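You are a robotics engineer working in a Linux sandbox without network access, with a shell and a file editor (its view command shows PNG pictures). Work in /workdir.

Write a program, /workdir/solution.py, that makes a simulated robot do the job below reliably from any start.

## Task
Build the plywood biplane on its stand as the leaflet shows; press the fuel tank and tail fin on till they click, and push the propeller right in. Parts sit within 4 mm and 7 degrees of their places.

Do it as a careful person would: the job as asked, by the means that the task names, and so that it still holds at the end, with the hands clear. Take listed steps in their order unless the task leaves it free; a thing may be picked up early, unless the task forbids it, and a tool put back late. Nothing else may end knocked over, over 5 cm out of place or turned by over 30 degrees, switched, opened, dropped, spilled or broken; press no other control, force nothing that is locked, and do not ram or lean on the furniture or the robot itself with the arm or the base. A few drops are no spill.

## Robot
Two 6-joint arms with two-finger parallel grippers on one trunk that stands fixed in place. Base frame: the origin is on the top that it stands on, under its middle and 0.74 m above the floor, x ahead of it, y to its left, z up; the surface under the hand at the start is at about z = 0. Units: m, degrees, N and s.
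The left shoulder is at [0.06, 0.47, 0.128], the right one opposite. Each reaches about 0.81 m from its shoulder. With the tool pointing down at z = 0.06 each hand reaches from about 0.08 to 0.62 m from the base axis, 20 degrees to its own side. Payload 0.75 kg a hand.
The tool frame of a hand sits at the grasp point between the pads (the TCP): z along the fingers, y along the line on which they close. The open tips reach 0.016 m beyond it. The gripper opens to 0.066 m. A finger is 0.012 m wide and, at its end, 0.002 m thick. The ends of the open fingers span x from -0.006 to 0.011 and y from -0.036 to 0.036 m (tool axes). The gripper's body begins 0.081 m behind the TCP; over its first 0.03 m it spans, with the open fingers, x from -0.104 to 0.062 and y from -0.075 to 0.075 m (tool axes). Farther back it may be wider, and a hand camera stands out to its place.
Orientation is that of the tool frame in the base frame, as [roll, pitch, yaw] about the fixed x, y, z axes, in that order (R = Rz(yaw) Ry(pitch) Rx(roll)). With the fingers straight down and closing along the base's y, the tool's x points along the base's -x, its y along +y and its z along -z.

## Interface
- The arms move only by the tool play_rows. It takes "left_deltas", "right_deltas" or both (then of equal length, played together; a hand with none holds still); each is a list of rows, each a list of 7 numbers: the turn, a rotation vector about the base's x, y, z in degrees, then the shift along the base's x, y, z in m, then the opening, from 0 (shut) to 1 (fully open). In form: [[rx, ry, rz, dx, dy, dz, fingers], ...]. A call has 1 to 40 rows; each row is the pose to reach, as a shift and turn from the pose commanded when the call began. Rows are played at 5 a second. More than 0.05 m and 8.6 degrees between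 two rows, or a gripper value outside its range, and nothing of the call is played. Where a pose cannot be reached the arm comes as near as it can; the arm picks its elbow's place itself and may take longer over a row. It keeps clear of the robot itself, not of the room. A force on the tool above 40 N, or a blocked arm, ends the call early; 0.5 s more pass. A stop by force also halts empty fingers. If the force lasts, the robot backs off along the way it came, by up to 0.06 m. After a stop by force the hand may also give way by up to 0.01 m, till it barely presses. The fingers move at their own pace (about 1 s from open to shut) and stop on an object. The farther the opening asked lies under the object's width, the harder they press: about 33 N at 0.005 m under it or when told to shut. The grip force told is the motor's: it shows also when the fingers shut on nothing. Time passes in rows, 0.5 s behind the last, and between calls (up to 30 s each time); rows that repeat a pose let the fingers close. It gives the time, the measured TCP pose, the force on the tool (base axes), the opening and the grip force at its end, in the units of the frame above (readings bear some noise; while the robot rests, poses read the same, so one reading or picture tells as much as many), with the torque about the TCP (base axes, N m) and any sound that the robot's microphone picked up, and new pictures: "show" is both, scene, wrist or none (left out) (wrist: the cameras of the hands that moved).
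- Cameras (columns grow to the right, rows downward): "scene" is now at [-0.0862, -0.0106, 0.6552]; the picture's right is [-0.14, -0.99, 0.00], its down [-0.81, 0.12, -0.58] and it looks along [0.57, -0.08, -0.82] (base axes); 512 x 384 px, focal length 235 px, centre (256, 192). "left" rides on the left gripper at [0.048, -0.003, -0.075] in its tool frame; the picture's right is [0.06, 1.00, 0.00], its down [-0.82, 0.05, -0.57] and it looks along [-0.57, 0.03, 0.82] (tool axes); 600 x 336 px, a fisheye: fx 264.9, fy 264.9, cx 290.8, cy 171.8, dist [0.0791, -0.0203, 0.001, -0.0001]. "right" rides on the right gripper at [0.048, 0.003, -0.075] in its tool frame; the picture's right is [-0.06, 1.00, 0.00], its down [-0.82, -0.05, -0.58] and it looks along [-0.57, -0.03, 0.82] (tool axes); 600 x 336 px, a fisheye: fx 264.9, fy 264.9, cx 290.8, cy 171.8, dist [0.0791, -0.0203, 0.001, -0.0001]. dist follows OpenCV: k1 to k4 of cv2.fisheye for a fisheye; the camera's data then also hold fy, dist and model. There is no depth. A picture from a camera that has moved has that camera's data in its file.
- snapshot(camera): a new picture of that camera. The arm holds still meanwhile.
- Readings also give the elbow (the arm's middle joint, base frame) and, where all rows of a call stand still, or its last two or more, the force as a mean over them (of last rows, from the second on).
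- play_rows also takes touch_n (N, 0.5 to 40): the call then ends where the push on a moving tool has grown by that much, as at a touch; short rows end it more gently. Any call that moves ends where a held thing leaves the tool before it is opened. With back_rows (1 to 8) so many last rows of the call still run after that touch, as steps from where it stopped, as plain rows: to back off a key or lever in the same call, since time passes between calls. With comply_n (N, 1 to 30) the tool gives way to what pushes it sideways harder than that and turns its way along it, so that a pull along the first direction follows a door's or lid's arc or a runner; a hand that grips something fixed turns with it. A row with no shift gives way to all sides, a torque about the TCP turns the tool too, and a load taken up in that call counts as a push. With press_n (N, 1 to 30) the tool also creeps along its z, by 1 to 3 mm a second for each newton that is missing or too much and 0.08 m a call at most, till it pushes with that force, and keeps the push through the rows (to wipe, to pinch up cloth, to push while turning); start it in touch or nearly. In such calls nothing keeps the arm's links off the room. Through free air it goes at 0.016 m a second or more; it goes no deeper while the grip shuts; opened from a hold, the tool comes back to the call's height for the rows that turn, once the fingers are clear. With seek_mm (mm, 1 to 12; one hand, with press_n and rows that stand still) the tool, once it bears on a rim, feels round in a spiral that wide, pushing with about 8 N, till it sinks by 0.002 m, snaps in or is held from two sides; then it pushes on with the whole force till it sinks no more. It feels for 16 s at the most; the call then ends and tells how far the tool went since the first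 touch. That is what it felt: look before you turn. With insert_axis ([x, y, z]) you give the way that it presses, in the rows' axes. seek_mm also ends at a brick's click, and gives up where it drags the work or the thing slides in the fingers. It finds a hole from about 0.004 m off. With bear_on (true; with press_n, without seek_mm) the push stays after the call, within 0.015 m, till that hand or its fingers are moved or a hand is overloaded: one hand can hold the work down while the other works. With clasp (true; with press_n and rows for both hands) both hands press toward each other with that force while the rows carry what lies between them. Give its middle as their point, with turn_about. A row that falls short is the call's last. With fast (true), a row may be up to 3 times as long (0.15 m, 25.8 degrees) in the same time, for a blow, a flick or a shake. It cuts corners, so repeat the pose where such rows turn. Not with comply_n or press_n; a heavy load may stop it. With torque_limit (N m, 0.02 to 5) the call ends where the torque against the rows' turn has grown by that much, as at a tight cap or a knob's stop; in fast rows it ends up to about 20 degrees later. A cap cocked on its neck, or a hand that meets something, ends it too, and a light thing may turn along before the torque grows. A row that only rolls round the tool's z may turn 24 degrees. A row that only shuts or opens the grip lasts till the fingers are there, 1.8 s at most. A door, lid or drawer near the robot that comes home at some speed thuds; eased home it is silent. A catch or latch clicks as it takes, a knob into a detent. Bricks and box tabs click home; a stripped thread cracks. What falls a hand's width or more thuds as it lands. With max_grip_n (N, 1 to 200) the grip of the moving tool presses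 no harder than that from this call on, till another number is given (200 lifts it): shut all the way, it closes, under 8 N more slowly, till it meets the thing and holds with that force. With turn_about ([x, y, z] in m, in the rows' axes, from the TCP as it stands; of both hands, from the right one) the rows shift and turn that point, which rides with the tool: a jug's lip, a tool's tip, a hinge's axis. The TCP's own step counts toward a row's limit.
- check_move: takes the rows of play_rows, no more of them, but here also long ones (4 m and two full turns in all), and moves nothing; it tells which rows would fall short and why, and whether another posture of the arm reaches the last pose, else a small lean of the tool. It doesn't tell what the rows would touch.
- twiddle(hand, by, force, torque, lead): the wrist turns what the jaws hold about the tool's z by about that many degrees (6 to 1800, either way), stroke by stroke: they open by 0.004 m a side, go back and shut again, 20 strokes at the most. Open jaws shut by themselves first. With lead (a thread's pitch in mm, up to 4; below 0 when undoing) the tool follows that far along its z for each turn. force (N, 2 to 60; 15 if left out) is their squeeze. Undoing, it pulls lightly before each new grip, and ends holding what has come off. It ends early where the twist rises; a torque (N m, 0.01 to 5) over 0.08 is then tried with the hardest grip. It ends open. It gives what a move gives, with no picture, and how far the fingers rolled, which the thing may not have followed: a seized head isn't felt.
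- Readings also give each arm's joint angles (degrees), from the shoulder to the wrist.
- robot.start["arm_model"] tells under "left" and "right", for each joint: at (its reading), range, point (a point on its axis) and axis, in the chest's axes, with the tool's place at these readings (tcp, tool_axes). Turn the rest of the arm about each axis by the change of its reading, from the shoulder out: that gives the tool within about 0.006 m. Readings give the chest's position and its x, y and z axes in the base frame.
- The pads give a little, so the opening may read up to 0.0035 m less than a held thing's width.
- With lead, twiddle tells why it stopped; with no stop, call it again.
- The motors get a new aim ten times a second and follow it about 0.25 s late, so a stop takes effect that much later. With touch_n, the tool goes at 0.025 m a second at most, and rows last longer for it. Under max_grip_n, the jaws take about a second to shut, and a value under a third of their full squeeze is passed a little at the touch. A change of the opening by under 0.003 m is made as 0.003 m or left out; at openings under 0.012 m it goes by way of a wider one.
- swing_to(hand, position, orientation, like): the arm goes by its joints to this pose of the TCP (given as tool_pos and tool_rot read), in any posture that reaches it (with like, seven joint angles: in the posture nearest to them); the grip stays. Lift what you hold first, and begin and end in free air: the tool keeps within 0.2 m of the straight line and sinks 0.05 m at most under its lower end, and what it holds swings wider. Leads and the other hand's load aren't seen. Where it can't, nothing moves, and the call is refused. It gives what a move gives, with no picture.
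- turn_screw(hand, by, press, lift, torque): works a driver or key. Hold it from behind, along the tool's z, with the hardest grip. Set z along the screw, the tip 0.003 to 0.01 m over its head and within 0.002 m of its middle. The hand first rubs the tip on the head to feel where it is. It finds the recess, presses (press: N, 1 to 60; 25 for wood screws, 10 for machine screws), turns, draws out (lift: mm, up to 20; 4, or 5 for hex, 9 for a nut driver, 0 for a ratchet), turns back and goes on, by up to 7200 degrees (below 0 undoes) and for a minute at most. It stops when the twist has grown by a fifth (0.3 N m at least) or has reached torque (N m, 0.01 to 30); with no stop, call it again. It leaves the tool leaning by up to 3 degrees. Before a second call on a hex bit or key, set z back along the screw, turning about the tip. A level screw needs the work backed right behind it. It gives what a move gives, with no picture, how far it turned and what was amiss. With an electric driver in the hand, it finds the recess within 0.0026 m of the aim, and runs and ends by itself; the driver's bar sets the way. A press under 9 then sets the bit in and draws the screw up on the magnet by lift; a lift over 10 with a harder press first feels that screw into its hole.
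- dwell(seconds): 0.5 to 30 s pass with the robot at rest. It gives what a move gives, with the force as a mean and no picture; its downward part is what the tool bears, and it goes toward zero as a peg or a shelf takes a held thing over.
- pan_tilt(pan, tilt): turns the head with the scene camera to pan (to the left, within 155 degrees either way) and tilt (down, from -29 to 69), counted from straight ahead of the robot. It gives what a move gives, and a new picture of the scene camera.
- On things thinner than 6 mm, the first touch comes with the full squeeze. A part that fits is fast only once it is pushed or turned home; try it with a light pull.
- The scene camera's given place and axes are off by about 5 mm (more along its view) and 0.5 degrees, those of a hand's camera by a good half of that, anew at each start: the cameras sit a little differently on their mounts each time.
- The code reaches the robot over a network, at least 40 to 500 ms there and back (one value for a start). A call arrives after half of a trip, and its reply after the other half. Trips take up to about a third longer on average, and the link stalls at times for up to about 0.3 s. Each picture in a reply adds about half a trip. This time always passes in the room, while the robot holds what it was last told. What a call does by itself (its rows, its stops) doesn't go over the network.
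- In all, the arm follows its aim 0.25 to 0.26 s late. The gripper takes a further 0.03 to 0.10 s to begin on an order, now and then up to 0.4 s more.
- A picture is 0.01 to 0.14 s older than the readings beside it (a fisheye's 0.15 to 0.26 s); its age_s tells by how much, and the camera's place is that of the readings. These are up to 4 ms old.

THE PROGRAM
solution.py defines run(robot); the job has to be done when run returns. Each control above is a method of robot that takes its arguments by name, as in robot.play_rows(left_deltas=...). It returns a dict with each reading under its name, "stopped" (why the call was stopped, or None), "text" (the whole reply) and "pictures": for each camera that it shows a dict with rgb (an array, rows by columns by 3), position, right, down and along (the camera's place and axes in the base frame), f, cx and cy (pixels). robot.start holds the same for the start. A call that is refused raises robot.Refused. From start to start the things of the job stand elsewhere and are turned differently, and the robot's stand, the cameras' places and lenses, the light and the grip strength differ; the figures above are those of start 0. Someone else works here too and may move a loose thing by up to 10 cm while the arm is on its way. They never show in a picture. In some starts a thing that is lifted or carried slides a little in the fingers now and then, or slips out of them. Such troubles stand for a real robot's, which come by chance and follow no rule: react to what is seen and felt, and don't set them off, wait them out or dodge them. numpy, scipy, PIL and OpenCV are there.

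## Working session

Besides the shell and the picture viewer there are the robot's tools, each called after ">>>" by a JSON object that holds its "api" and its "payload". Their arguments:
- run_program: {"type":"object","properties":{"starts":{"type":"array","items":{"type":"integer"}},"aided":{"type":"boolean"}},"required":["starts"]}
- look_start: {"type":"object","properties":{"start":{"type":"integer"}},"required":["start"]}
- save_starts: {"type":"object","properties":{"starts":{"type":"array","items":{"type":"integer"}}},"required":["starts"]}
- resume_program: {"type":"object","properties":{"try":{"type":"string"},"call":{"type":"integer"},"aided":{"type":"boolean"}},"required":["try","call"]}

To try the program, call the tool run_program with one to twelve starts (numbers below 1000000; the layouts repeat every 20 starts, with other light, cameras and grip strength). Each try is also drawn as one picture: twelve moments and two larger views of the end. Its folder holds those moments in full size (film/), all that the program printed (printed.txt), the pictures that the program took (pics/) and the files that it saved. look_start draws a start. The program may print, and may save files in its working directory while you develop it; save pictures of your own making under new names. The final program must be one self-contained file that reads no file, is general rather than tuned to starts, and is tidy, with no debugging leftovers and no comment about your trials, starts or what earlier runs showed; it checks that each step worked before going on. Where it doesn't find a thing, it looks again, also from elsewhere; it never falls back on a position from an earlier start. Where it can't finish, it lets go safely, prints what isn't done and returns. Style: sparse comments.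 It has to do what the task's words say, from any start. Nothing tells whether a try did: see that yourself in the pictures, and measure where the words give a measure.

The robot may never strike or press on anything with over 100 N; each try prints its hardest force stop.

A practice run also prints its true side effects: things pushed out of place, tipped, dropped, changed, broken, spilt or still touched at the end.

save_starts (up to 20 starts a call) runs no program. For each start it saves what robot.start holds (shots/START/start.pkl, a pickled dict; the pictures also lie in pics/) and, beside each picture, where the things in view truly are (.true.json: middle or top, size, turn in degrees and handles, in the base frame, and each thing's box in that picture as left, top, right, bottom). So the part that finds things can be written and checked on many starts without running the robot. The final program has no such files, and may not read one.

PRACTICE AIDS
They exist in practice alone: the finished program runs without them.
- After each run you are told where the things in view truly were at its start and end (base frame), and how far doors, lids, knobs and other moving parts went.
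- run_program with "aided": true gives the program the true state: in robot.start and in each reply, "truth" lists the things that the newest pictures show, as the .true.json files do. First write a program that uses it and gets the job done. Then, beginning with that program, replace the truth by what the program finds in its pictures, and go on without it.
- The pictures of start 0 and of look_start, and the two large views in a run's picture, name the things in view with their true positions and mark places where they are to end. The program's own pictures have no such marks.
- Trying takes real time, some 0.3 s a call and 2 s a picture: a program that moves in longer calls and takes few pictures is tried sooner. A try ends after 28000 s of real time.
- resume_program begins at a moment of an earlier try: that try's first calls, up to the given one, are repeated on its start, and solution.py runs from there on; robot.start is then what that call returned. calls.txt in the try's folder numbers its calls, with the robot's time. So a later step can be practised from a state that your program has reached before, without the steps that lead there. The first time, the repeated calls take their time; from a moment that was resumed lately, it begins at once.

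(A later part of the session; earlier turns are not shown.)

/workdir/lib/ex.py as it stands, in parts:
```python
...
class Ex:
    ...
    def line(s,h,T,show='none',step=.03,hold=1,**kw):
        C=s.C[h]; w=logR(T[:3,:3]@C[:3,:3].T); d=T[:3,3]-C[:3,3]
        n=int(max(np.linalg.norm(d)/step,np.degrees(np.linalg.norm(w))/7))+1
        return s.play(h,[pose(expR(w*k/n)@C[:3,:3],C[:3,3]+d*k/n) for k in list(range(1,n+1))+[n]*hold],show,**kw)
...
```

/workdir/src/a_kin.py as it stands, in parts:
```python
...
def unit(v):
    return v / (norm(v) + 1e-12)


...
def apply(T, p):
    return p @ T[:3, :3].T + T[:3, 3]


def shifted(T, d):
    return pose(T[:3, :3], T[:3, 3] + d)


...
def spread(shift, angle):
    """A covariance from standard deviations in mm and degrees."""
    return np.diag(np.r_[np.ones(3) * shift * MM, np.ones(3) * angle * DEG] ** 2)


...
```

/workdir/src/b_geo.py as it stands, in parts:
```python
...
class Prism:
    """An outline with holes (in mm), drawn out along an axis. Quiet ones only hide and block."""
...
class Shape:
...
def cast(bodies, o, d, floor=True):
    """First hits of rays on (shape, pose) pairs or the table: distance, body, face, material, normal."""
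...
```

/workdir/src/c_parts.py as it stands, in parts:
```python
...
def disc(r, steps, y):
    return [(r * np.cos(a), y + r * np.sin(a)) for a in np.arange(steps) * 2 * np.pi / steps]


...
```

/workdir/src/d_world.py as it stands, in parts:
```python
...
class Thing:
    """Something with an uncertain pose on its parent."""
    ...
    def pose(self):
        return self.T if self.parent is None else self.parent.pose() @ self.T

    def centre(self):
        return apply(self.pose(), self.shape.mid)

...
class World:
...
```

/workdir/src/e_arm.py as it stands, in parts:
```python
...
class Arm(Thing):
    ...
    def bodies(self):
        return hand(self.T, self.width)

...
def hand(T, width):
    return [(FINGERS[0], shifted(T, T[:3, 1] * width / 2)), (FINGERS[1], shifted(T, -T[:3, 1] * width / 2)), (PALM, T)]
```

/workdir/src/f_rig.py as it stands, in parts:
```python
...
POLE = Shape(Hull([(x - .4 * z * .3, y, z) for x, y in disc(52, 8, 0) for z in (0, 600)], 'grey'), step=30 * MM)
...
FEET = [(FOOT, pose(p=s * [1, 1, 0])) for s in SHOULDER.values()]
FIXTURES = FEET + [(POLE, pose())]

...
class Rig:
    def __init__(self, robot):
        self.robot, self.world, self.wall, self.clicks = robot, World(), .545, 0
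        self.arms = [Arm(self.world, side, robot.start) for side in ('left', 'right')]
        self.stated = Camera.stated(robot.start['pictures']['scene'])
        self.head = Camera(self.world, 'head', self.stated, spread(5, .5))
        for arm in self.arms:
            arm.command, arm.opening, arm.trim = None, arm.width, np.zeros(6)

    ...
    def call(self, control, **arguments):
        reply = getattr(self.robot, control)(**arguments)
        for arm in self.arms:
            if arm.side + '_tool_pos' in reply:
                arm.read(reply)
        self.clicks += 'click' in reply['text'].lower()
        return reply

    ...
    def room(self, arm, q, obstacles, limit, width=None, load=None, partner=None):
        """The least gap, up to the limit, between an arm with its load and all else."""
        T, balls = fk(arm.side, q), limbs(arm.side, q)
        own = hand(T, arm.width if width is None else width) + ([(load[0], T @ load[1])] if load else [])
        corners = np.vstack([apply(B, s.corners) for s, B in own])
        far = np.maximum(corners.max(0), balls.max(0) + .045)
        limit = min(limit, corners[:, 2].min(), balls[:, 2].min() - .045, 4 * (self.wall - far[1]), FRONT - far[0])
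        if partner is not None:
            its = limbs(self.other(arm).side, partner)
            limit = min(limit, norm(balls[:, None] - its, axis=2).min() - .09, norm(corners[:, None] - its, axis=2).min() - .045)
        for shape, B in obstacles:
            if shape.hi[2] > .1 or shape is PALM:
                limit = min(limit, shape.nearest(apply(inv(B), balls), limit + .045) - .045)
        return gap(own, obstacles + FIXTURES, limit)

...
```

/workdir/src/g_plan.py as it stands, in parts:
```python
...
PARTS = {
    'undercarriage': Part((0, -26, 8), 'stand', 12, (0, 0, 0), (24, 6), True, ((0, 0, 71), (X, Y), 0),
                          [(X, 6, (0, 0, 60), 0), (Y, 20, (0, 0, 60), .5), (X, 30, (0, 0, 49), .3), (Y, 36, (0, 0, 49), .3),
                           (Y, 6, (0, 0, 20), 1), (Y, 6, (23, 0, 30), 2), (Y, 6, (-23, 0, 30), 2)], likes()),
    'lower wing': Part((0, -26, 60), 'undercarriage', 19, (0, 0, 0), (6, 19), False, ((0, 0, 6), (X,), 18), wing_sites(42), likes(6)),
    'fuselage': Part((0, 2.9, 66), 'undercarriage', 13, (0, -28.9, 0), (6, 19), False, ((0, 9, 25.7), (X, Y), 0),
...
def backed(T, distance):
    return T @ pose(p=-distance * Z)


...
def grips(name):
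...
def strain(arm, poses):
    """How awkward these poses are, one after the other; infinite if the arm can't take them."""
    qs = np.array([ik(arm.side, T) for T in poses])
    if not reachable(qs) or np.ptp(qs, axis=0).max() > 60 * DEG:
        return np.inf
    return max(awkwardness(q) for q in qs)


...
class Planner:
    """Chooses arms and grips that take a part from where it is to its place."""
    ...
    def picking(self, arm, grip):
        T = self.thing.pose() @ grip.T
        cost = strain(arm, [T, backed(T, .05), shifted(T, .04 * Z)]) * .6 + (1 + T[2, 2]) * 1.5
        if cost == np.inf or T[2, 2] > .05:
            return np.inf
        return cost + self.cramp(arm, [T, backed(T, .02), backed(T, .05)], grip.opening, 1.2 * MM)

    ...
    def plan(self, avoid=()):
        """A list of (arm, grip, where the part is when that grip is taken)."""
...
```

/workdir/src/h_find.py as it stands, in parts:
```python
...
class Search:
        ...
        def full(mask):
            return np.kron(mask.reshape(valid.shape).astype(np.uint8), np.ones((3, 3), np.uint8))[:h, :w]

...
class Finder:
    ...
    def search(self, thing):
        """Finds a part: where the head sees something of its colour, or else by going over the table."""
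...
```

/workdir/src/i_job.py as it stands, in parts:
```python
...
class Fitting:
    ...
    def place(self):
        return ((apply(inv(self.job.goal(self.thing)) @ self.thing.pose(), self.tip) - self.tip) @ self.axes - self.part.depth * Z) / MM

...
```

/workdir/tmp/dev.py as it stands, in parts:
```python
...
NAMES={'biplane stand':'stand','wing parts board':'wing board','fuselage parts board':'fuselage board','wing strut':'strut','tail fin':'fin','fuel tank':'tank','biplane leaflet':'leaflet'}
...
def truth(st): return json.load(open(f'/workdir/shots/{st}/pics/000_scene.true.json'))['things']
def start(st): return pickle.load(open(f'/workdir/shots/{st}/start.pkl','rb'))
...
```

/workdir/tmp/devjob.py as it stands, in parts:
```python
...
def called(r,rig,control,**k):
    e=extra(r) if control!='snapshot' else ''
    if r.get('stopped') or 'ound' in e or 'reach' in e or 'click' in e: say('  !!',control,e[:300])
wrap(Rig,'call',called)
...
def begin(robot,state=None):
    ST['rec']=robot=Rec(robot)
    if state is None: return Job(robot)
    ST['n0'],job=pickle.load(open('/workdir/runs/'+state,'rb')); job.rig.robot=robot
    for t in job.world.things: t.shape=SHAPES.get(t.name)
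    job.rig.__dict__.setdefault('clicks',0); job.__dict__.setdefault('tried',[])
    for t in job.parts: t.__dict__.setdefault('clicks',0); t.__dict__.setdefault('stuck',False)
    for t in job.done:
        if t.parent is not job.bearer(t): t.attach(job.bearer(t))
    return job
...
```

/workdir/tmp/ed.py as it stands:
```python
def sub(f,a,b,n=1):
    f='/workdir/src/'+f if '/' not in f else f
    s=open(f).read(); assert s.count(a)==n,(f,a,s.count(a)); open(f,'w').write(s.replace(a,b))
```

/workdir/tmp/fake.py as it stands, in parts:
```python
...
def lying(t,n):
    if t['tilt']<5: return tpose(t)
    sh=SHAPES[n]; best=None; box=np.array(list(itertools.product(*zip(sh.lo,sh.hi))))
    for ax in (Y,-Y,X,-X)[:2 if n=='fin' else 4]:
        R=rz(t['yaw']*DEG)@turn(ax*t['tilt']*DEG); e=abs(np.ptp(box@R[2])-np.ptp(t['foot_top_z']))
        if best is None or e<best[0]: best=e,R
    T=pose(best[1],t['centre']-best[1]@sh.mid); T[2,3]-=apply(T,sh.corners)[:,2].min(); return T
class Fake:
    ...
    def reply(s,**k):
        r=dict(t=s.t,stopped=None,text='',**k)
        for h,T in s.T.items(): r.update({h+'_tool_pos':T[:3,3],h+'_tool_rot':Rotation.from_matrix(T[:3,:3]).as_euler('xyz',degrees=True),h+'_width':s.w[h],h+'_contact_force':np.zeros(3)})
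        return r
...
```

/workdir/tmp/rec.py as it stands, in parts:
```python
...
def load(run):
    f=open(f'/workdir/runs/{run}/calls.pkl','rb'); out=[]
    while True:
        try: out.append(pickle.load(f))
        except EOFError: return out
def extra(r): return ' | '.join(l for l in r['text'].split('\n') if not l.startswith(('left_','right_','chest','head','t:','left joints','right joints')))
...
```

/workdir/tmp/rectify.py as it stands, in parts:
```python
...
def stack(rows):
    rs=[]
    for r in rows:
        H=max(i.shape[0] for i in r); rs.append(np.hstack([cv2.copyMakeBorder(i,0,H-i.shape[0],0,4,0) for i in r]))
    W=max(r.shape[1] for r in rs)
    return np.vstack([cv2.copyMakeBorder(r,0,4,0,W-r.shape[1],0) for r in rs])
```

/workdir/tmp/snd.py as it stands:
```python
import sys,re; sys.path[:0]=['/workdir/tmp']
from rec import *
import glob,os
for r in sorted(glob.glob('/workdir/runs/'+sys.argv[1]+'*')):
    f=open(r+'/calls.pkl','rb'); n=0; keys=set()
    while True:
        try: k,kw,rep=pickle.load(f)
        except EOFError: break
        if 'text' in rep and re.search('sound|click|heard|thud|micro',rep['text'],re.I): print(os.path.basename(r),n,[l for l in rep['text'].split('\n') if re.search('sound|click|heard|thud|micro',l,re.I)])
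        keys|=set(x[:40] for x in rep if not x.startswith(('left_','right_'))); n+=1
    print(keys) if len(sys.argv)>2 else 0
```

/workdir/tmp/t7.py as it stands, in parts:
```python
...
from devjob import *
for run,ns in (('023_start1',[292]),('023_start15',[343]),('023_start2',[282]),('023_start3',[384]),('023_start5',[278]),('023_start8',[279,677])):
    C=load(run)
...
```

>>> {"api": "run_program", "payload": {"starts": [2], "aided": true}}

```text
start 2: the program ran to its end; ended at 133 s after 424 calls; force stops 0; side effects: none; picture: runs/024_start2/film.png
truly, at the start (base frame, m): biplane stand middle [0.299, 0.051, 0.041], turned 159.0 degrees; undercarriage middle [0.118, -0.034, 0.036], turned -122.0 degrees; lower wing middle [0.281, 0.391, 0.028], turned -93.0 degrees; fuselage middle [0.322, -0.239, 0.051], turned -178.0 degrees; wing strut middle [0.225, -0.273, 0.036], turned -88.0 degrees; wing strut middle [0.226, -0.311, 0.036], turned -88.0 degrees; upper wing middle [0.354, 0.388, 0.028], turned -93.0 degrees; tailplane middle [0.213, 0.467, 0.028], turned -93.0 degrees; propeller middle [0.243, -0.347, 0.043], turned 2.0 degrees; fuel tank middle [0.168, 0.298, 0.015], turned -94.0 degrees; tail fin middle [0.166, 0.157, 0.006], turned 32.0 degrees; wing parts board middle [0.286, 0.391, 0.013], turned -93.0 degrees; fuselage parts board middle [0.27, -0.255, 0.025], turned -88.0 degrees; biplane leaflet middle [0.524, 0.098, 0.133], turned -93.0 degrees
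truly, at the end (base frame, m): biplane stand middle [0.299, 0.051, 0.041], turned 159.0 degrees; undercarriage middle [0.118, -0.034, 0.036], turned -122.0 degrees; lower wing middle [0.281, 0.391, 0.028], turned -93.0 degrees; fuselage middle [0.322, -0.239, 0.051], turned -178.0 degrees; wing strut middle [0.225, -0.273, 0.036], turned -88.0 degrees; wing strut middle [0.226, -0.311, 0.036], turned -88.0 degrees; upper wing middle [0.354, 0.388, 0.028], turned -93.0 degrees; tailplane middle [0.213, 0.467, 0.028], turned -93.0 degrees; propeller middle [0.243, -0.347, 0.043], turned 2.0 degrees; fuel tank middle [0.168, 0.298, 0.015], turned -94.0 degrees; tail fin middle [0.166, 0.157, 0.006], turned 32.0 degrees; wing parts board middle [0.286, 0.391, 0.013], turned -93.0 degrees; fuselage parts board middle [0.27, -0.255, 0.025], turned -88.0 degrees; biplane leaflet middle [0.524, 0.098, 0.133], turned -93.0 degrees
['stopped', 'text', 'left hand would fall short', 'truth', 'pictures'] left hand would fall short: row 25, 26, 27, 28, 29, 30, 31 (row 25: the arm would meet the robot's body; short by 0.012 m and 0.0 degrees; no clear posture reaches the last pose from here)
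['stopped', 'text', 'right hand would fall short', 'truth', 'pictures'] right hand would fall short: row 25, 26, 27, 28 (row 25: the arm would meet the robot's body; short by 0.013 m and 0.0 degrees; no clear posture reaches the last pose from here)
['stopped', 'text', 'left hand would fall short', 'truth', 'pictures'] left hand would fall short: row 27, 28, 29, 30, 31, 32, 33 (row 27: the arm would meet the robot's body; short by 0.01 m and 0.0 degrees; no clear posture reaches the last pose from here)
128.2157781124115
```

```bash
cd /workdir; export OMP_NUM_THREADS=1; cat > tmp/cm.py <<'E'
import sys,re,pickle; sys.path[:0]=['/workdir/src']
from i_job import *
out=pickle.load(open('/workdir/runs/024_start2/cm.pkl','rb')); rows=[]; why={}
for side,P,text in out:
    m=re.search(r'\(row (\d+): ([^;]*); short by ([\d.]+)',text)
    k=m.group(2) if m else 'none'; why[k]=why.get(k,0)+1
    if m and 'body' in k:
        i=int(m.group(1))-1
        if i<8: print('early',side,i,text[:150]); continue
        d=unit(P[i-1][:3,3]-P[i][:3,3]); T=shifted(P[i],d*min(float(m.group(3)),.012)); q=ik(side,T)
        H=hand(T,.05); g=[gap([(Shape(p,step=8*MM),T)],FEET,.1) for p in PALM.pieces]+[gap(H[:2],FEET,.1)]
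        s=SHOULDER[side]; r=norm((T[:3,3]-s)[:2]); o=unit((s-T[:3,3])*[1,1,0])@T[:3,:3]
        rows.append([min(g)*1e3,np.argmin(g),r*1e3,T[2,3]*1e3,*o,*(q/DEG),gap(H,[(POLE,pose())],.1)*1e3,side=='left'])
print(why); R=np.array(rows); np.set_printoptions(precision=1,suppress=True,linewidth=200)
print(np.percentile(R[:,0],[0,10,25,50,75,90,97,100]))
for k in range(5):
    if (R[:,1]==k).any(): print(k,(R[:,1]==k).sum(),np.percentile(R[R[:,1]==k,0],[0,10,50,90,100]))
print(R[np.argsort(-R[:,0])][:25])
E
python3 tmp/cm.py
```

```text
{"the arm would meet the robot's body": 332, 'joint 6 at its end (1 is at the shoulder)': 34, 'none': 54}
[-35.2 -21.9   1.6  17.9  26.9  31.3  34.8  40.5]
0 120 [-21.3   3.8  23.4  32.7  40.5]
1 4 [24.6 25.1 26.9 31.  32.4]
2 33 [-32.5 -27.1 -11.1  26.3  32.5]
3 42 [-12.   -0.5  17.6  30.8  35.3]
4 133 [-35.2 -26.4  15.5  30.5  35.3]
[[  40.5    0.   150.    80.     0.2   -0.9    0.4  -77.7   -9.5  137.8   12.    82.8   52.2  100.     1. ]
 [  39.8    0.   199.    30.     0.     1.    -0.1  -42.7  -14.9  151.9   31.8   48.3 -134.1  100.     0. ]
 [  38.5    0.   154.    80.     0.6   -0.7    0.4   28.5  -15.5  139.5    4.9   77.5   42.1  100.     0. ]
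 [  38.1    0.   152.    80.     0.    -0.9    0.4   74.7   -7.3  137.1  -14.2   84.1  119.7  100.     0. ]
 [  37.4    0.   180.    30.     0.4   -0.9    0.    24.8  -17.1  149.6   -0.    50.3   68.3  100.     0. ]
 [  37.1    0.   212.    18.    -0.2   -0.9   -0.3  -28.   -17.2  156.1   30.1   32.9   63.4  100.     1. ]
 [  35.7    0.   148.    80.     0.2   -0.9    0.4   50.7   -9.6  138.1   12.3   82.9   53.6  100.     0. ]
 [  35.3    3.   200.    18.     0.9   -0.2   -0.3  -11.8  -15.3  159.   -48.2   41.1   76.9  100.     1. ]
 [  35.3    4.   178.    30.    -0.3   -1.     0.    69.8   -8.   148.4  -29.8   60.3  155.3  100.     0. ]
 [  35.2    0.   164.    30.     0.9    0.5    0.   -68.4  -18.5  152.8   19.    53.3  -58.6  100.     1. ]
 [  34.8    0.   171.    30.     0.3    0.9    0.2  -26.8  -11.8  146.3    9.3   58.1  -89.5  100.     0. ]
 [  34.4    4.   196.    18.    -0.2    1.    -0.1  -27.1  -14.1  151.7   20.9   43.4 -133.1  100.     1. ]
 [  33.6    4.   171.    18.    -0.4   -0.9    0.2   25.2  -10.5  147.5   -1.    53.7  112.8  100.     0. ]
 [  33.4    0.   165.    45.    -0.1   -1.     0.2  -18.5  -16.7  146.4    4.5   61.1   89.3  100.     1. ]
 [  33.2    4.   158.    45.    -0.2    0.9    0.4   53.1   -1.3  139.6  -17.    75.5  -68.6  100.     0. ]
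 [  33.     4.   178.    45.     0.6   -0.8   -0.    38.4  -23.1  150.7    6.    51.8   45.7  100.     0. ]
 [  32.9    0.   165.    45.     0.    -1.     0.2  -38.7  -14.2  145.5   11.6   63.5   66.9  100.     1. ]
 [  32.9    0.   202.    18.     0.5   -0.8   -0.2   -1.8  -15.9  154.6  -28.5   39.    96.   100.     0. ]
 [  32.7    0.   176.    45.     0.3    0.9    0.1   33.8  -20.   148.3   -4.    55.4  -64.8  100.     0. ]
 [  32.5    2.   145.    80.    -0.5   -0.7    0.5   -4.9   -6.3  136.2   -9.2   85.8  150.7  100.     0. ]
 [  32.4    1.   170.    18.     0.8   -0.6   -0.1  -36.5  -22.2  157.3  -11.5   41.2   51.8  100.     1. ]
 [  32.4    2.   238.    18.    -1.     0.1   -0.2   22.1   -4.9  147.9  -43.5   45.1 -116.4  100.     1. ]
 [  32.3    0.   174.    18.     0.6    0.8    0.2  -44.1   -6.7  146.9   19.9   57.1  -90.2  100.     1. ]
 [  32.2    4.   166.    18.    -0.2    1.     0.2   41.4   -1.5  145.3  -23.4   63.2  -55.8  100.     1. ]
 [  32.2    3.   134.    80.     0.9    0.1    0.4  -32.7  -13.7  141.5  -12.4   82.    21.9  100.     1. ]]
```

```bash
cd /workdir; export OMP_NUM_THREADS=1; cat > tmp/cm2.py <<'E'
import sys,re,pickle; sys.path[:0]=['/workdir/src']
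from i_job import *
out=pickle.load(open('/workdir/runs/024_start2/cm.pkl','rb')); S=[]
for side,P,text in out:
    m=re.search(r'\(row (\d+): ([^;]*); short by ([\d.]+)',text)
    if m and 'body' in m.group(2):
        i=int(m.group(1))-1; d=unit(P[i-1][:3,3]-P[i][:3,3]); S.append((side,shifted(P[i],d*min(float(m.group(3)),.012)),1))
    elif not m: S.append((side,P[-1],0))
pickle.dump(S,open('tmp/cm_s.pkl','wb'))
im=np.full((420,1260,3),255,np.uint8)
for side,T,hit in S:
    for k,(s,B) in enumerate(hand(T,.045)):
        p=(apply(B,s.skin)-SHOULDER[side]*[1,1,0])*[1,1 if side=='left' else -1,1]*1e3
        col=(0,0,200) if k<2 else (200,0,0)
        for x,y,z in p:
            r=np.hypot(x,y)
            if r<200 and z<400: im[int(410-z),int(r*2)]=col
            if abs(x)<200 and abs(y)<200:
                if z<50: im[int(210-y),int(630+x)]=col
                elif z<160: im[int(210-y),int(1050+x)]=col
for c in(630,1050):
    for r in(50,100,150): cv2.circle(im,(c,210),r,(0,160,0))
for r in(50,100,150): cv2.line(im,(2*r,0),(2*r,419),(0,160,0))
for z in(0,100,200,300): cv2.line(im,(0,410-z),(400,410-z),(0,160,0))
cv2.imwrite('tmp/o.png',im)
E
python3 tmp/cm2.py
```

```text
Traceback (most recent call last):
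  File "/workdir/tmp/cm2.py", line 17, in <module>
    if r<200 and z<400: im[int(410-z),int(r*2)]=col
                        ~~^^^^^^^^^^^^^^^^^^^^^
IndexError: index 420 is out of bounds for axis 0 with size 420
```

View /workdir/tmp/o.png

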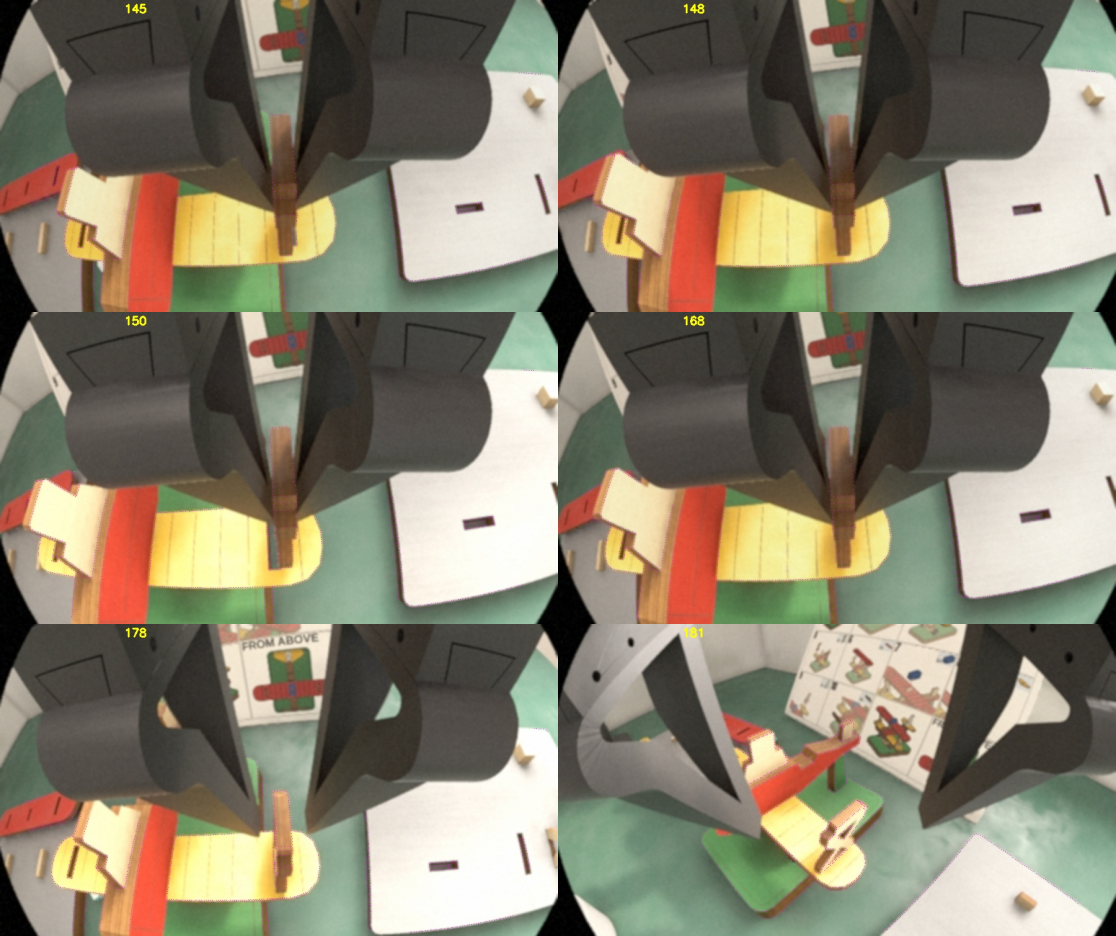

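```bash
cd /workdir; export OMP_NUM_THREADS=1; sed -i 's/if r<200 and z<400/if r<200 and -9<z<400/' tmp/cm2.py; python3 tmp/cm2.py
```

```text
(no output)
```

View /workdir/tmp/o.png

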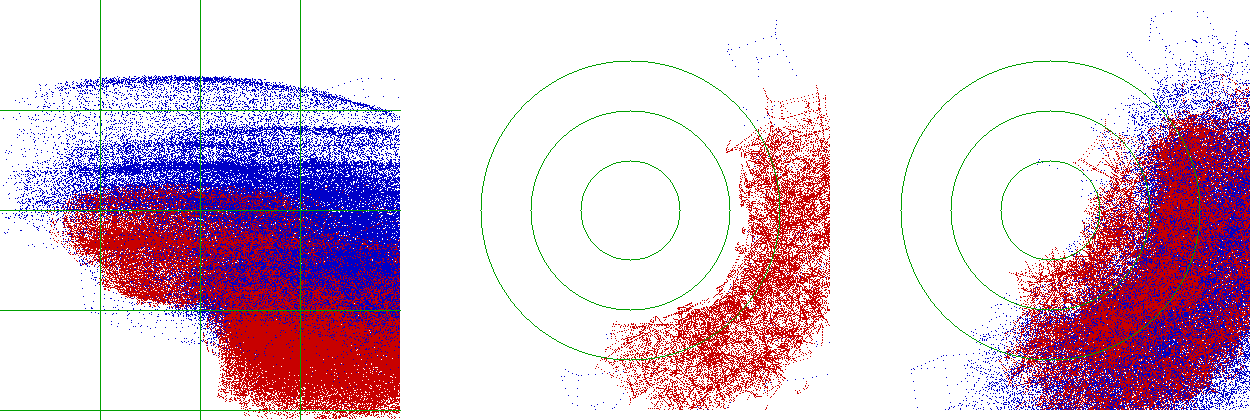

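```bash
cd /workdir; export OMP_NUM_THREADS=1; cat > tmp/cm3.py <<'E'
import sys,re,pickle; sys.path[:0]=['/workdir/src']
from i_job import *
np.set_printoptions(precision=1,suppress=True,linewidth=200)
S=pickle.load(open('tmp/cm_s.pkl','rb')); PT=[]
for side,T,hit in S:
    if hit:
        p=(np.vstack([apply(B,s.skin) for s,B in hand(T,.045)])-SHOULDER[side]*[1,1,0])*1e3; PT.append(np.c_[np.hypot(p[:,0],p[:,1]),p[:,2]])
for R,H in itertools.product((100,110,120),(70,80,90,100,110)):
    g=[np.hypot(np.maximum(p[:,0]-R,0),np.maximum(p[:,1]-H,0)).min()+min(np.maximum(p[:,0]-R,p[:,1]-H).min(),0) for p in PT]
    print(R,H,np.percentile(g,[0,10,50,90,97,100]))
E
python3 tmp/cm3.py
```

```text
100 70 [-4.2 11.9 23.4 39.5 43.3 53.1]
100 80 [-9.3  9.5 20.1 30.  33.6 43.1]
100 90 [-16.    5.6  16.4  24.8  27.5  33.1]
100 100 [-22.8   0.2  11.6  21.2  25.6  29.7]
100 110 [-29.5  -4.    6.1  19.8  24.5  29.7]
110 70 [-6.5  2.6 14.7 39.2 43.2 48.6]
110 80 [-14.2   0.7  11.7  29.3  33.2  39.7]
110 90 [-19.3  -1.6   8.8  19.6  23.2  31.1]
110 100 [-26.   -5.2   5.4  14.   17.   22.5]
110 110 [-32.8  -9.8   0.6  10.8  15.4  19.7]
120 70 [-13.1  -5.3   5.5  39.2  43.   46.4]
120 80 [-16.5  -7.6   2.6  29.2  33.   36.4]
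120 90 [-24.2  -9.3   0.4  19.2  23.   26.4]
120 100 [-29.3 -11.6  -1.9   9.5  13.   17.4]
120 110 [-36.  -15.2  -4.8   3.6   6.8   9.7]
```

```bash
cd /workdir; export OMP_NUM_THREADS=1; cat tmp/t4.py; python3 - <<'E'
import sys; sys.path.insert(0,'tmp')
from ed import sub
sub('f_rig.py',"self.clicks += 'click' in reply['text'].lower()","self.clicks += any(sound in reply['text'].partition('heard')[2] for sound in ('snap', 'click'))")
sub('f_rig.py',"FIXTURES = FEET + [(POLE, pose())]","""GUARD = Shape(Prism('z', 0, 108, [disc(122, 16, 0)], 'dark', 'dark', True), step=30 * MM)
FIXTURES, GUARDS = FEET + [(POLE, pose())], [(GUARD, T) for _, T in FEET]""")
sub('f_rig.py',"        return gap(own, obstacles + FIXTURES, limit)","        return gap(own, obstacles + FIXTURES, gap(own[:3], GUARDS, limit - self.boldness) + self.boldness)")
sub('f_rig.py',"self.robot, self.world, self.wall, self.clicks = robot, World(), .545, 0","self.robot, self.world, self.wall, self.clicks, self.boldness = robot, World(), .545, 0, 0")
sub('/workdir/tmp/devjob.py',"job.rig.__dict__.setdefault('clicks',0);","job.rig.__dict__.setdefault('clicks',0); job.rig.__dict__.setdefault('boldness',0);")
sub('/workdir/tmp/devjob.py',"'ound' in e or","'heard' in e or")
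E
grep -h -a -o 'heard[^|]*' -r runs/023_start8/calls.txt | sort | uniq -c | head; python3 tmp/snd.py 2>&1 | head -20
```

```text
import sys; sys.path[:0]=['/workdir/src','/workdir/tmp']
from dev import *
from h_find import *
STEPS=[('undercarriage',1),('lower wing',1),('fuselage',1),('strut',1),('strut',-1),('upper wing',1),('tank',1),('tailplane',1),('fin',1),('propeller',1)]
def tp(t,n):
    if t['tilt']<5: return tpose(t)
    sh=SHAPES[n]; best=None
    for ax in (X,-X,Y,-Y):
        R=rz(t['yaw']*DEG)@turn(ax*t['tilt']*DEG); c=apply(pose(R),np.array(list(itertools.product(*zip(sh.lo,sh.hi)))))
        e=abs(np.ptp(c[:,2])-(t['foot_top_z'][1]-t['foot_top_z'][0]))
        if best is None or e<best[0]: best=e,R
    T=pose(best[1],t['centre']-best[1]@sh.mid); T[2,3]-=apply(T,sh.corners)[:,2].min(); return T
for st in map(int,sys.argv[1:]):
    class R: start=start(st)
    rig=Rig(R); w=rig.world; TH=[Thing(w,NAMES.get(t['name'],t['name']),tp(t,NAMES.get(t['name'],t['name'])),spread(1,1)) for t in truth(st)]
    S=[t for t in TH if t.name=='stand'][0]; out=[]; t0=time.time()
    rig.wall=max(.545,max(apply(t.pose(),t.shape.corners)[:,1].max() for t in TH)+.07)
    for n,sg in STEPS:
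        th=[t for t in TH if t.name==n][0]; TH.remove(th); place=PARTS[n].place.copy(); place[0,3]*=sg
        P=Planner(rig,th,S.pose()@place)
        try:
            p=P.plan(); a,g,_=p[-1]; c,al=P.best_seating(a,g); lean=np.degrees(np.arccos(-(al@g.T)[2,2]))
            out.append('%s:%s%d/%.1f'%(n[:2],''.join(x[0].side[0].upper() for x in p),round(lean),P.cost))
        except Trouble: out.append(n[:4]+':FAIL')
        th.T=S.pose()@place
    print(st,' '.join(out),'t%.0f'%(time.time()-t0),flush=True)
Traceback (most recent call last):
  File "/workdir/tmp/snd.py", line 4, in <module>
    for r in sorted(glob.glob('/workdir/runs/'+sys.argv[1]+'*')):
                                               ~~~~~~~~^^^
IndexError: list index out of range
```

```bash
cd /workdir; export OMP_NUM_THREADS=1; python3 - <<'E'
import sys; sys.path[:0]=['tmp']
from rec import *
for c in load('023_start2'):
    if 'heard' in c[2].get('text',''): print(c[0],repr(extra(c[2])),[k for k in c[2] if 'hear' in k],c[2].get('heard'))
E
(python3 tmp/t4.py 0 1 2 3 4 5 6 7 8 9 > tmp/a.txt &  python3 tmp/t4.py 10 11 12 13 14 15 16 17 18 19 > tmp/b.txt; wait); cat tmp/a.txt tmp/b.txt
```

```text
play_rows 'heard: snap' ['heard'] snap
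0 un:R0/0.0 lo:L0/0.3 fu:R0/0.8 st:R15/0.6 st:R0/0.4 up:L0/0.0 ta:L0/1.3 ta:LR90/11.4 fi:L0/1.2 pr:R0/1.8 t7
1 un:R15/0.7 lo:L0/0.3 fu:L15/0.5 st:R0/0.0 st:R30/2.4 up:L0/0.0 ta:L0/0.9 ta:L0/2.0 fi:L45/5.0 pr:R0/2.0 t6
2 un:L0/0.0 lo:L0/0.2 fu:R15/0.8 st:R15/0.7 st:R30/1.4 up:L0/0.0 ta:L30/1.8 tail:FAIL fi:LR0/5.6 pr:RL15/5.5 t7
3 un:R30/0.8 lo:L0/0.3 fu:L0/0.5 st:R30/1.9 st:R0/0.5 up:L0/0.0 tank:FAIL tail:FAIL fi:LR0/7.0 pr:R15/2.5 t6
4 un:R0/0.0 lo:L15/0.5 fu:R15/1.8 st:R0/0.0 st:R0/0.5 up:L15/0.3 ta:L15/1.9 ta:LR90/11.7 fi:LR0/5.2 pr:R15/2.9 t7
5 un:R15/0.2 lo:L15/0.5 fu:R15/0.3 st:R0/0.0 st:R15/0.7 up:L0/0.4 ta:L0/1.5 ta:LR90/11.0 fi:LR0/5.6 pr:RL15/8.0 t10
6 un:R15/0.5 lo:L0/0.2 fu:R15/0.8 st:R0/0.0 st:R30/1.4 up:L0/0.0 ta:L15/2.3 ta:L0/1.7 fin:FAIL pr:R0/1.7 t4
7 un:R0/0.0 lo:L0/0.2 fu:R0/0.4 st:R0/0.0 st:R0/0.4 up:L0/0.2 ta:L0/1.3 ta:L0/1.8 fi:L45/5.1 pr:R0/1.3 t6
8 un:R0/0.0 lo:L15/0.4 fu:R0/0.3 st:R0/0.0 st:R15/1.0 up:L15/0.4 ta:LR0/7.3 ta:LR90/11.3 fi:L45/5.3 pr:R0/1.8 t10
9 un:R0/0.0 lo:L30/2.0 fu:R0/0.2 st:R0/0.0 st:R0/0.5 up:L45/6.3 ta:L15/1.8 ta:LR90/12.9 fi:LR0/4.9 pr:R0/1.5 t5
10 un:R0/0.1 lo:L15/0.8 fu:R0/0.3 st:R0/0.1 st:R15/0.5 up:L15/0.9 ta:L15/2.3 ta:LR90/12.6 fi:LR0/5.1 pr:R15/3.1 t7
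11 un:R0/0.0 lo:L15/1.3 fu:R15/0.4 st:R0/0.1 st:R0/0.3 up:L30/1.5 ta:L15/2.8 ta:LR90/14.7 fi:R60/5.3 pr:R0/1.2 t5
12 un:R15/0.2 lo:L0/0.3 fu:R0/0.6 st:R15/0.4 st:R0/0.3 up:L0/0.1 ta:L15/2.0 ta:L0/1.8 fi:L60/5.3 pr:R0/1.2 t7
13 un:R0/0.1 lo:L15/0.7 fu:R0/0.3 st:R15/0.9 st:R0/0.3 up:L15/0.9 ta:R15/1.8 ta:LR90/11.5 fin:FAIL pr:R0/1.2 t6
14 un:R15/0.7 lo:L0/0.4 fu:R30/1.7 st:R30/2.1 st:R15/0.5 up:L0/0.1 ta:L0/1.1 ta:L0/1.9 fi:LR45/8.2 pr:R0/1.2 t7
15 un:R0/0.0 lo:L0/0.4 fu:R0/0.4 st:R0/0.0 st:R15/0.8 up:L15/0.3 ta:L60/3.9 ta:LR90/12.9 fin:FAIL pr:R0/1.7 t7
16 un:R15/0.5 lo:L0/0.2 fu:L45/2.0 st:R0/0.1 st:R30/2.1 up:L0/0.0 ta:L0/0.9 tail:FAIL fin:FAIL pr:R15/2.3 t7
17 un:R15/0.7 lo:L0/0.2 fu:R30/1.7 st:R45/2.5 st:R15/0.5 up:L0/0.1 ta:L30/2.7 ta:L0/1.8 fi:LR15/6.5 pr:R15/2.4 t6
18 un:R15/0.5 lo:L0/0.3 fu:L0/0.5 st:R0/0.1 st:R30/2.0 up:L0/0.0 ta:L15/1.7 ta:L0/1.8 fi:L60/5.4 pr:R0/1.7 t6
19 un:R0/0.0 lo:L15/0.4 fu:R0/0.3 st:R15/0.4 st:R0/0.3 up:L15/0.5 ta:L30/3.5 ta:LR90/11.3 fi:RL0/6.8 pr:R0/1.2 t5
```

```bash
cd /workdir; export OMP_NUM_THREADS=1; cat > tmp/t9.py <<'E'
import sys; sys.path[:0]=['/workdir/src','/workdir/tmp']
from dev import *
from h_find import *
from fake import lying
STEPS=[('undercarriage',1),('lower wing',1),('fuselage',1),('strut',1),('strut',-1),('upper wing',1),('tank',1),('tailplane',1),('fin',1),('propeller',1)]
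def scene(st,name):
    class R: start=start(st)
    rig=Rig(R); w=rig.world; TH=[Thing(w,NAMES.get(t['name'],t['name']),lying(t,NAMES.get(t['name'],t['name'])),spread(1,1)) for t in truth(st)]
    S=[t for t in TH if t.name=='stand'][0]
    rig.wall=max(.545,max(apply(t.pose(),t.shape.corners)[:,1].max() for t in TH)+.07)
    for n,sg in STEPS:
        th=[t for t in TH if t.name==n][0]; TH.remove(th); place=PARTS[n].place.copy(); place[0,3]*=sg
        if n==name: return rig,th,S,place
        th.T=S.pose()@place
if __name__=='__main__':
  for a in sys.argv[1:]:
    st,name=a.split(':'); rig,th,S,place=scene(int(st),name); c=th.centre()
    print(a,(c*1e3).round(),'r',[round(norm((c-s)[:2])*1e3) for s in SHOULDER.values()],'in stand',(apply(inv(S.pose()),c)*1e3).round(),'S',(S.pose()[:2,3]*1e3).round(),'yaw %.0f'%np.degrees(np.arctan2(S.T[1,0],S.T[0,0])),th.pose()[2,:3].round(2))
    for b in (0,.008,.016,.03):
        rig.boldness=b; P=Planner(rig,th,S.pose()@place)
        n=[sum(P.picking(arm,g)<np.inf for g in grips(name)) for arm in rig.arms]
        try: p=P.plan(); r='%.1f'%P.cost,[(a.side,round(g.width*1e3),g.T[:3,2].round(1).tolist()) for a,g,_ in p]
        except Trouble: r='FAIL'
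        print('   ',b,'picks',n,r)
        if r!='FAIL': break
E
python3 tmp/t9.py 2:tailplane 3:tank 3:tailplane 6:fin 13:fin 15:fin 16:tailplane 16:fin
```

```text
2:tailplane [213. 467.  28.] r [153, 949] in stand [ 229. -358.   28.] S [299.  51.] yaw 159 [0. 0. 1.]
    0 picks [np.int64(0), 0] FAIL
    0.008 picks [np.int64(0), 0] FAIL
    0.016 picks [np.int64(0), 0] FAIL
    0.03 picks [np.int64(18), 0] ('2.5', [('left', 34, [0.0, 0.0, -1.0])])
3:tank [157. 367.   6.] r [141, 843] in stand [330. 131.   6.] S [305.  44.] yaw 93 [0. 0. 1.]
    0 picks [np.int64(0), 0] FAIL
    0.008 picks [np.int64(1), 0] ('3.3', [('left', 20, [0.0, 0.3, -1.0])])
3:tailplane [224. 435.  28.] r [168, 920] in stand [395.  60.  28.] S [305.  44.] yaw 93 [0. 0. 1.]
    0 picks [np.int64(0), 0] FAIL
    0.008 picks [np.int64(6), 0] ('2.4', [('left', 34, [0.0, 0.0, -1.0])])
6:fin [196. 222.  14.] r [283, 705] in stand [-190.  -40.   14.] S [301.  59.] yaw -69 [-0.86  0.   -0.52]
    0 picks [np.int64(6), 0] ('5.7', [('left', 28, [0.9, 0.0, -0.5])])
13:fin [276. 114.   7.] r [416, 623] in stand [106.  97.   7.] S [297. -28.] yaw 56 [-0.99  0.   -0.16]
    0 picks [np.int64(0), np.int64(0)] FAIL
    0.008 picks [np.int64(0), np.int64(0)] FAIL
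    0.016 picks [np.int64(0), np.int64(0)] FAIL
    0.03 picks [np.int64(0), np.int64(0)] FAIL
15:fin [261.  86.   7.] r [433, 591] in stand [-113.  -33.    7.] S [286. -29.] yaw -94 [-0.99  0.   -0.16]
    0 picks [np.int64(0), np.int64(0)] FAIL
    0.008 picks [np.int64(0), np.int64(0)] FAIL
    0.016 picks [np.int64(0), np.int64(0)] FAIL
    0.03 picks [np.int64(0), np.int64(0)] FAIL
16:tailplane [214. 448.  28.] r [156, 931] in stand [-295. -274.   28.] S [324.  61.] yaw -117 [0. 0. 1.]
    0 picks [np.int64(0), 0] FAIL
    0.008 picks [np.int64(2), 0] ('16.0', [('left', 34, [-0.7, 0.0, -0.7]), ('right', 6, [0.7, -0.7, 0.0])])
16:fin [283. 232.   7.] r [326, 737] in stand [-134. -114.    7.] S [324.  61.] yaw -117 [-0.99  0.   -0.16]
    0 picks [np.int64(1), np.int64(0)] FAIL
    0.008 picks [np.int64(1), np.int64(0)] FAIL
    0.016 picks [np.int64(1), np.int64(0)] FAIL
    0.03 picks [np.int64(1), np.int64(0)] FAIL
```

```bash
cd /workdir; export OMP_NUM_THREADS=1; sed -e 's/hand(T,.045)/hand(T,.066)/' tmp/cm3.py > tmp/cm4.py; python3 tmp/cm4.py; cat > tmp/t10.py <<'E'
from t9 import *
def top(rig,extra=(),c=(.27,0),half=(.5,.25),sc=800):
    o=np.array([c[0],c[1],3.]); w,h=int(half[0]*2*sc),int(half[1]*2*sc)
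    u,v=np.meshgrid(np.arange(w),np.arange(h)); p=np.stack([c[0]+half[1]-v/sc,c[1]+half[0]-u/sc,0*u],-1).reshape(-1,3)-o
    _,_,_,m,n=cast(rig.world.bodies(*rig.arms)+FEET+list(extra),o,p/norm(p,axis=1)[:,None])
    return (np.array([c[0] for c in COLOURS.values()])[m]*(.62+.38*np.maximum(n[:,2:],0))).reshape(h,w,3)[...,::-1].astype(np.uint8)
if __name__=='__main__':
  ims=[]
  for a in sys.argv[1:]:
    st,name=a.split(':'); rig,th,S,place=scene(int(st),name); ims.append(top(rig,c=th.centre(),half=(.2,.17),sc=1000)); out=[]
    for arm in rig.arms:
        for g in grips(name):
            T=th.pose()@g.T
            if T[2,2]>.05 or strain(arm,[T,backed(T,.05),shifted(T,.04*Z)])==np.inf: continue
            H=hand(T,g.opening); G=[(gap(H,t.bodies(),.02),t.name) for t in rig.world.things if t is not th and t not in rig.arms]+[(min(apply(B,s.corners)[:,2].min() for s,B in H),'floor')]
            out.append((round(min(G)[0]*1e3,1),min(G)[1],arm.side,round(g.width*1e3),T[:3,2].round(1).tolist()))
    print(a,*sorted(out)[::-1][:5],sep='\n  ')
  cv2.imwrite('/workdir/tmp/o.png',np.hstack(ims))
E
cd tmp; python3 t10.py 13:fin 15:fin 16:fin
```

```text
100 70 [-4.2 10.2 17.1 38.5 43.7 49.7]
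100 80 [-9.3  7.3 15.  28.5 33.8 41. ]
100 90 [-16.    4.3  12.5  20.   24.5  32.4]
100 100 [-22.8  -0.7   9.2  16.3  18.9  23.1]
100 110 [-29.5  -5.5   4.6  14.   18.   20.4]
110 70 [-6.8  1.   8.2 38.2 42.8 47.4]
110 80 [-14.2  -1.2   5.8  28.2  32.8  37.4]
110 90 [-19.3  -3.3   3.9  18.2  23.4  28.5]
110 100 [-26.   -6.    1.6   9.7  13.7  18.8]
110 110 [-32.8 -10.7  -1.5   5.8   8.5  10.4]
120 70 [-16.8  -7.6   0.1  37.1  42.7  47.4]
120 80 [-16.8  -9.   -2.9  27.4  32.7  37.4]
120 90 [-24.2 -11.2  -4.4  17.8  22.7  27.4]
120 100 [-29.3 -13.3  -6.4   7.8  12.8  17.4]
120 110 [-36.  -16.   -8.4  -0.9   2.9   8.8]
13:fin
  (np.float64(-4.3), 'wing board', 'left', 28, [0.1, 0.1, -1.0])
  (np.float64(-4.5), 'wing board', 'left', 28, [0.1, 0.1, -1.0])
  (np.float64(-4.5), 'wing board', 'left', 28, [-0.1, -0.1, -1.0])
  (np.float64(-4.7), 'wing board', 'left', 28, [-0.1, -0.1, -1.0])
  (np.float64(-5.3), 'wing board', 'left', 28, [-0.3, -0.2, -0.9])
15:fin
  (np.float64(-7.7), 'wing board', 'left', 28, [0.7, -0.4, -0.6])
  (np.float64(-7.8), 'wing board', 'left', 28, [0.5, -0.3, -0.8])
  (np.float64(-8.0), 'upper wing', 'left', 28, [0.3, -0.2, -0.9])
  (np.float64(-8.5), 'upper wing', 'left', 28, [0.5, -0.3, -0.8])
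  (np.float64(-9.1), 'upper wing', 'left', 28, [0.1, -0.1, -1.0])
16:fin
  (np.float64(2.3), 'wing board', 'left', 28, [-0.0, 0.2, -1.0])
  (np.float64(2.1), 'upper wing', 'left', 28, [-0.1, 0.4, -0.9])
  (np.float64(-0.3), 'wing board', 'left', 28, [0.0, -0.1, -1.0])
  (np.float64(-1.7), 'wing board', 'left', 28, [0.1, -0.4, -0.9])
  (np.float64(-2.6), 'wing board', 'left', 28, [0.1, -0.6, -0.8])
```

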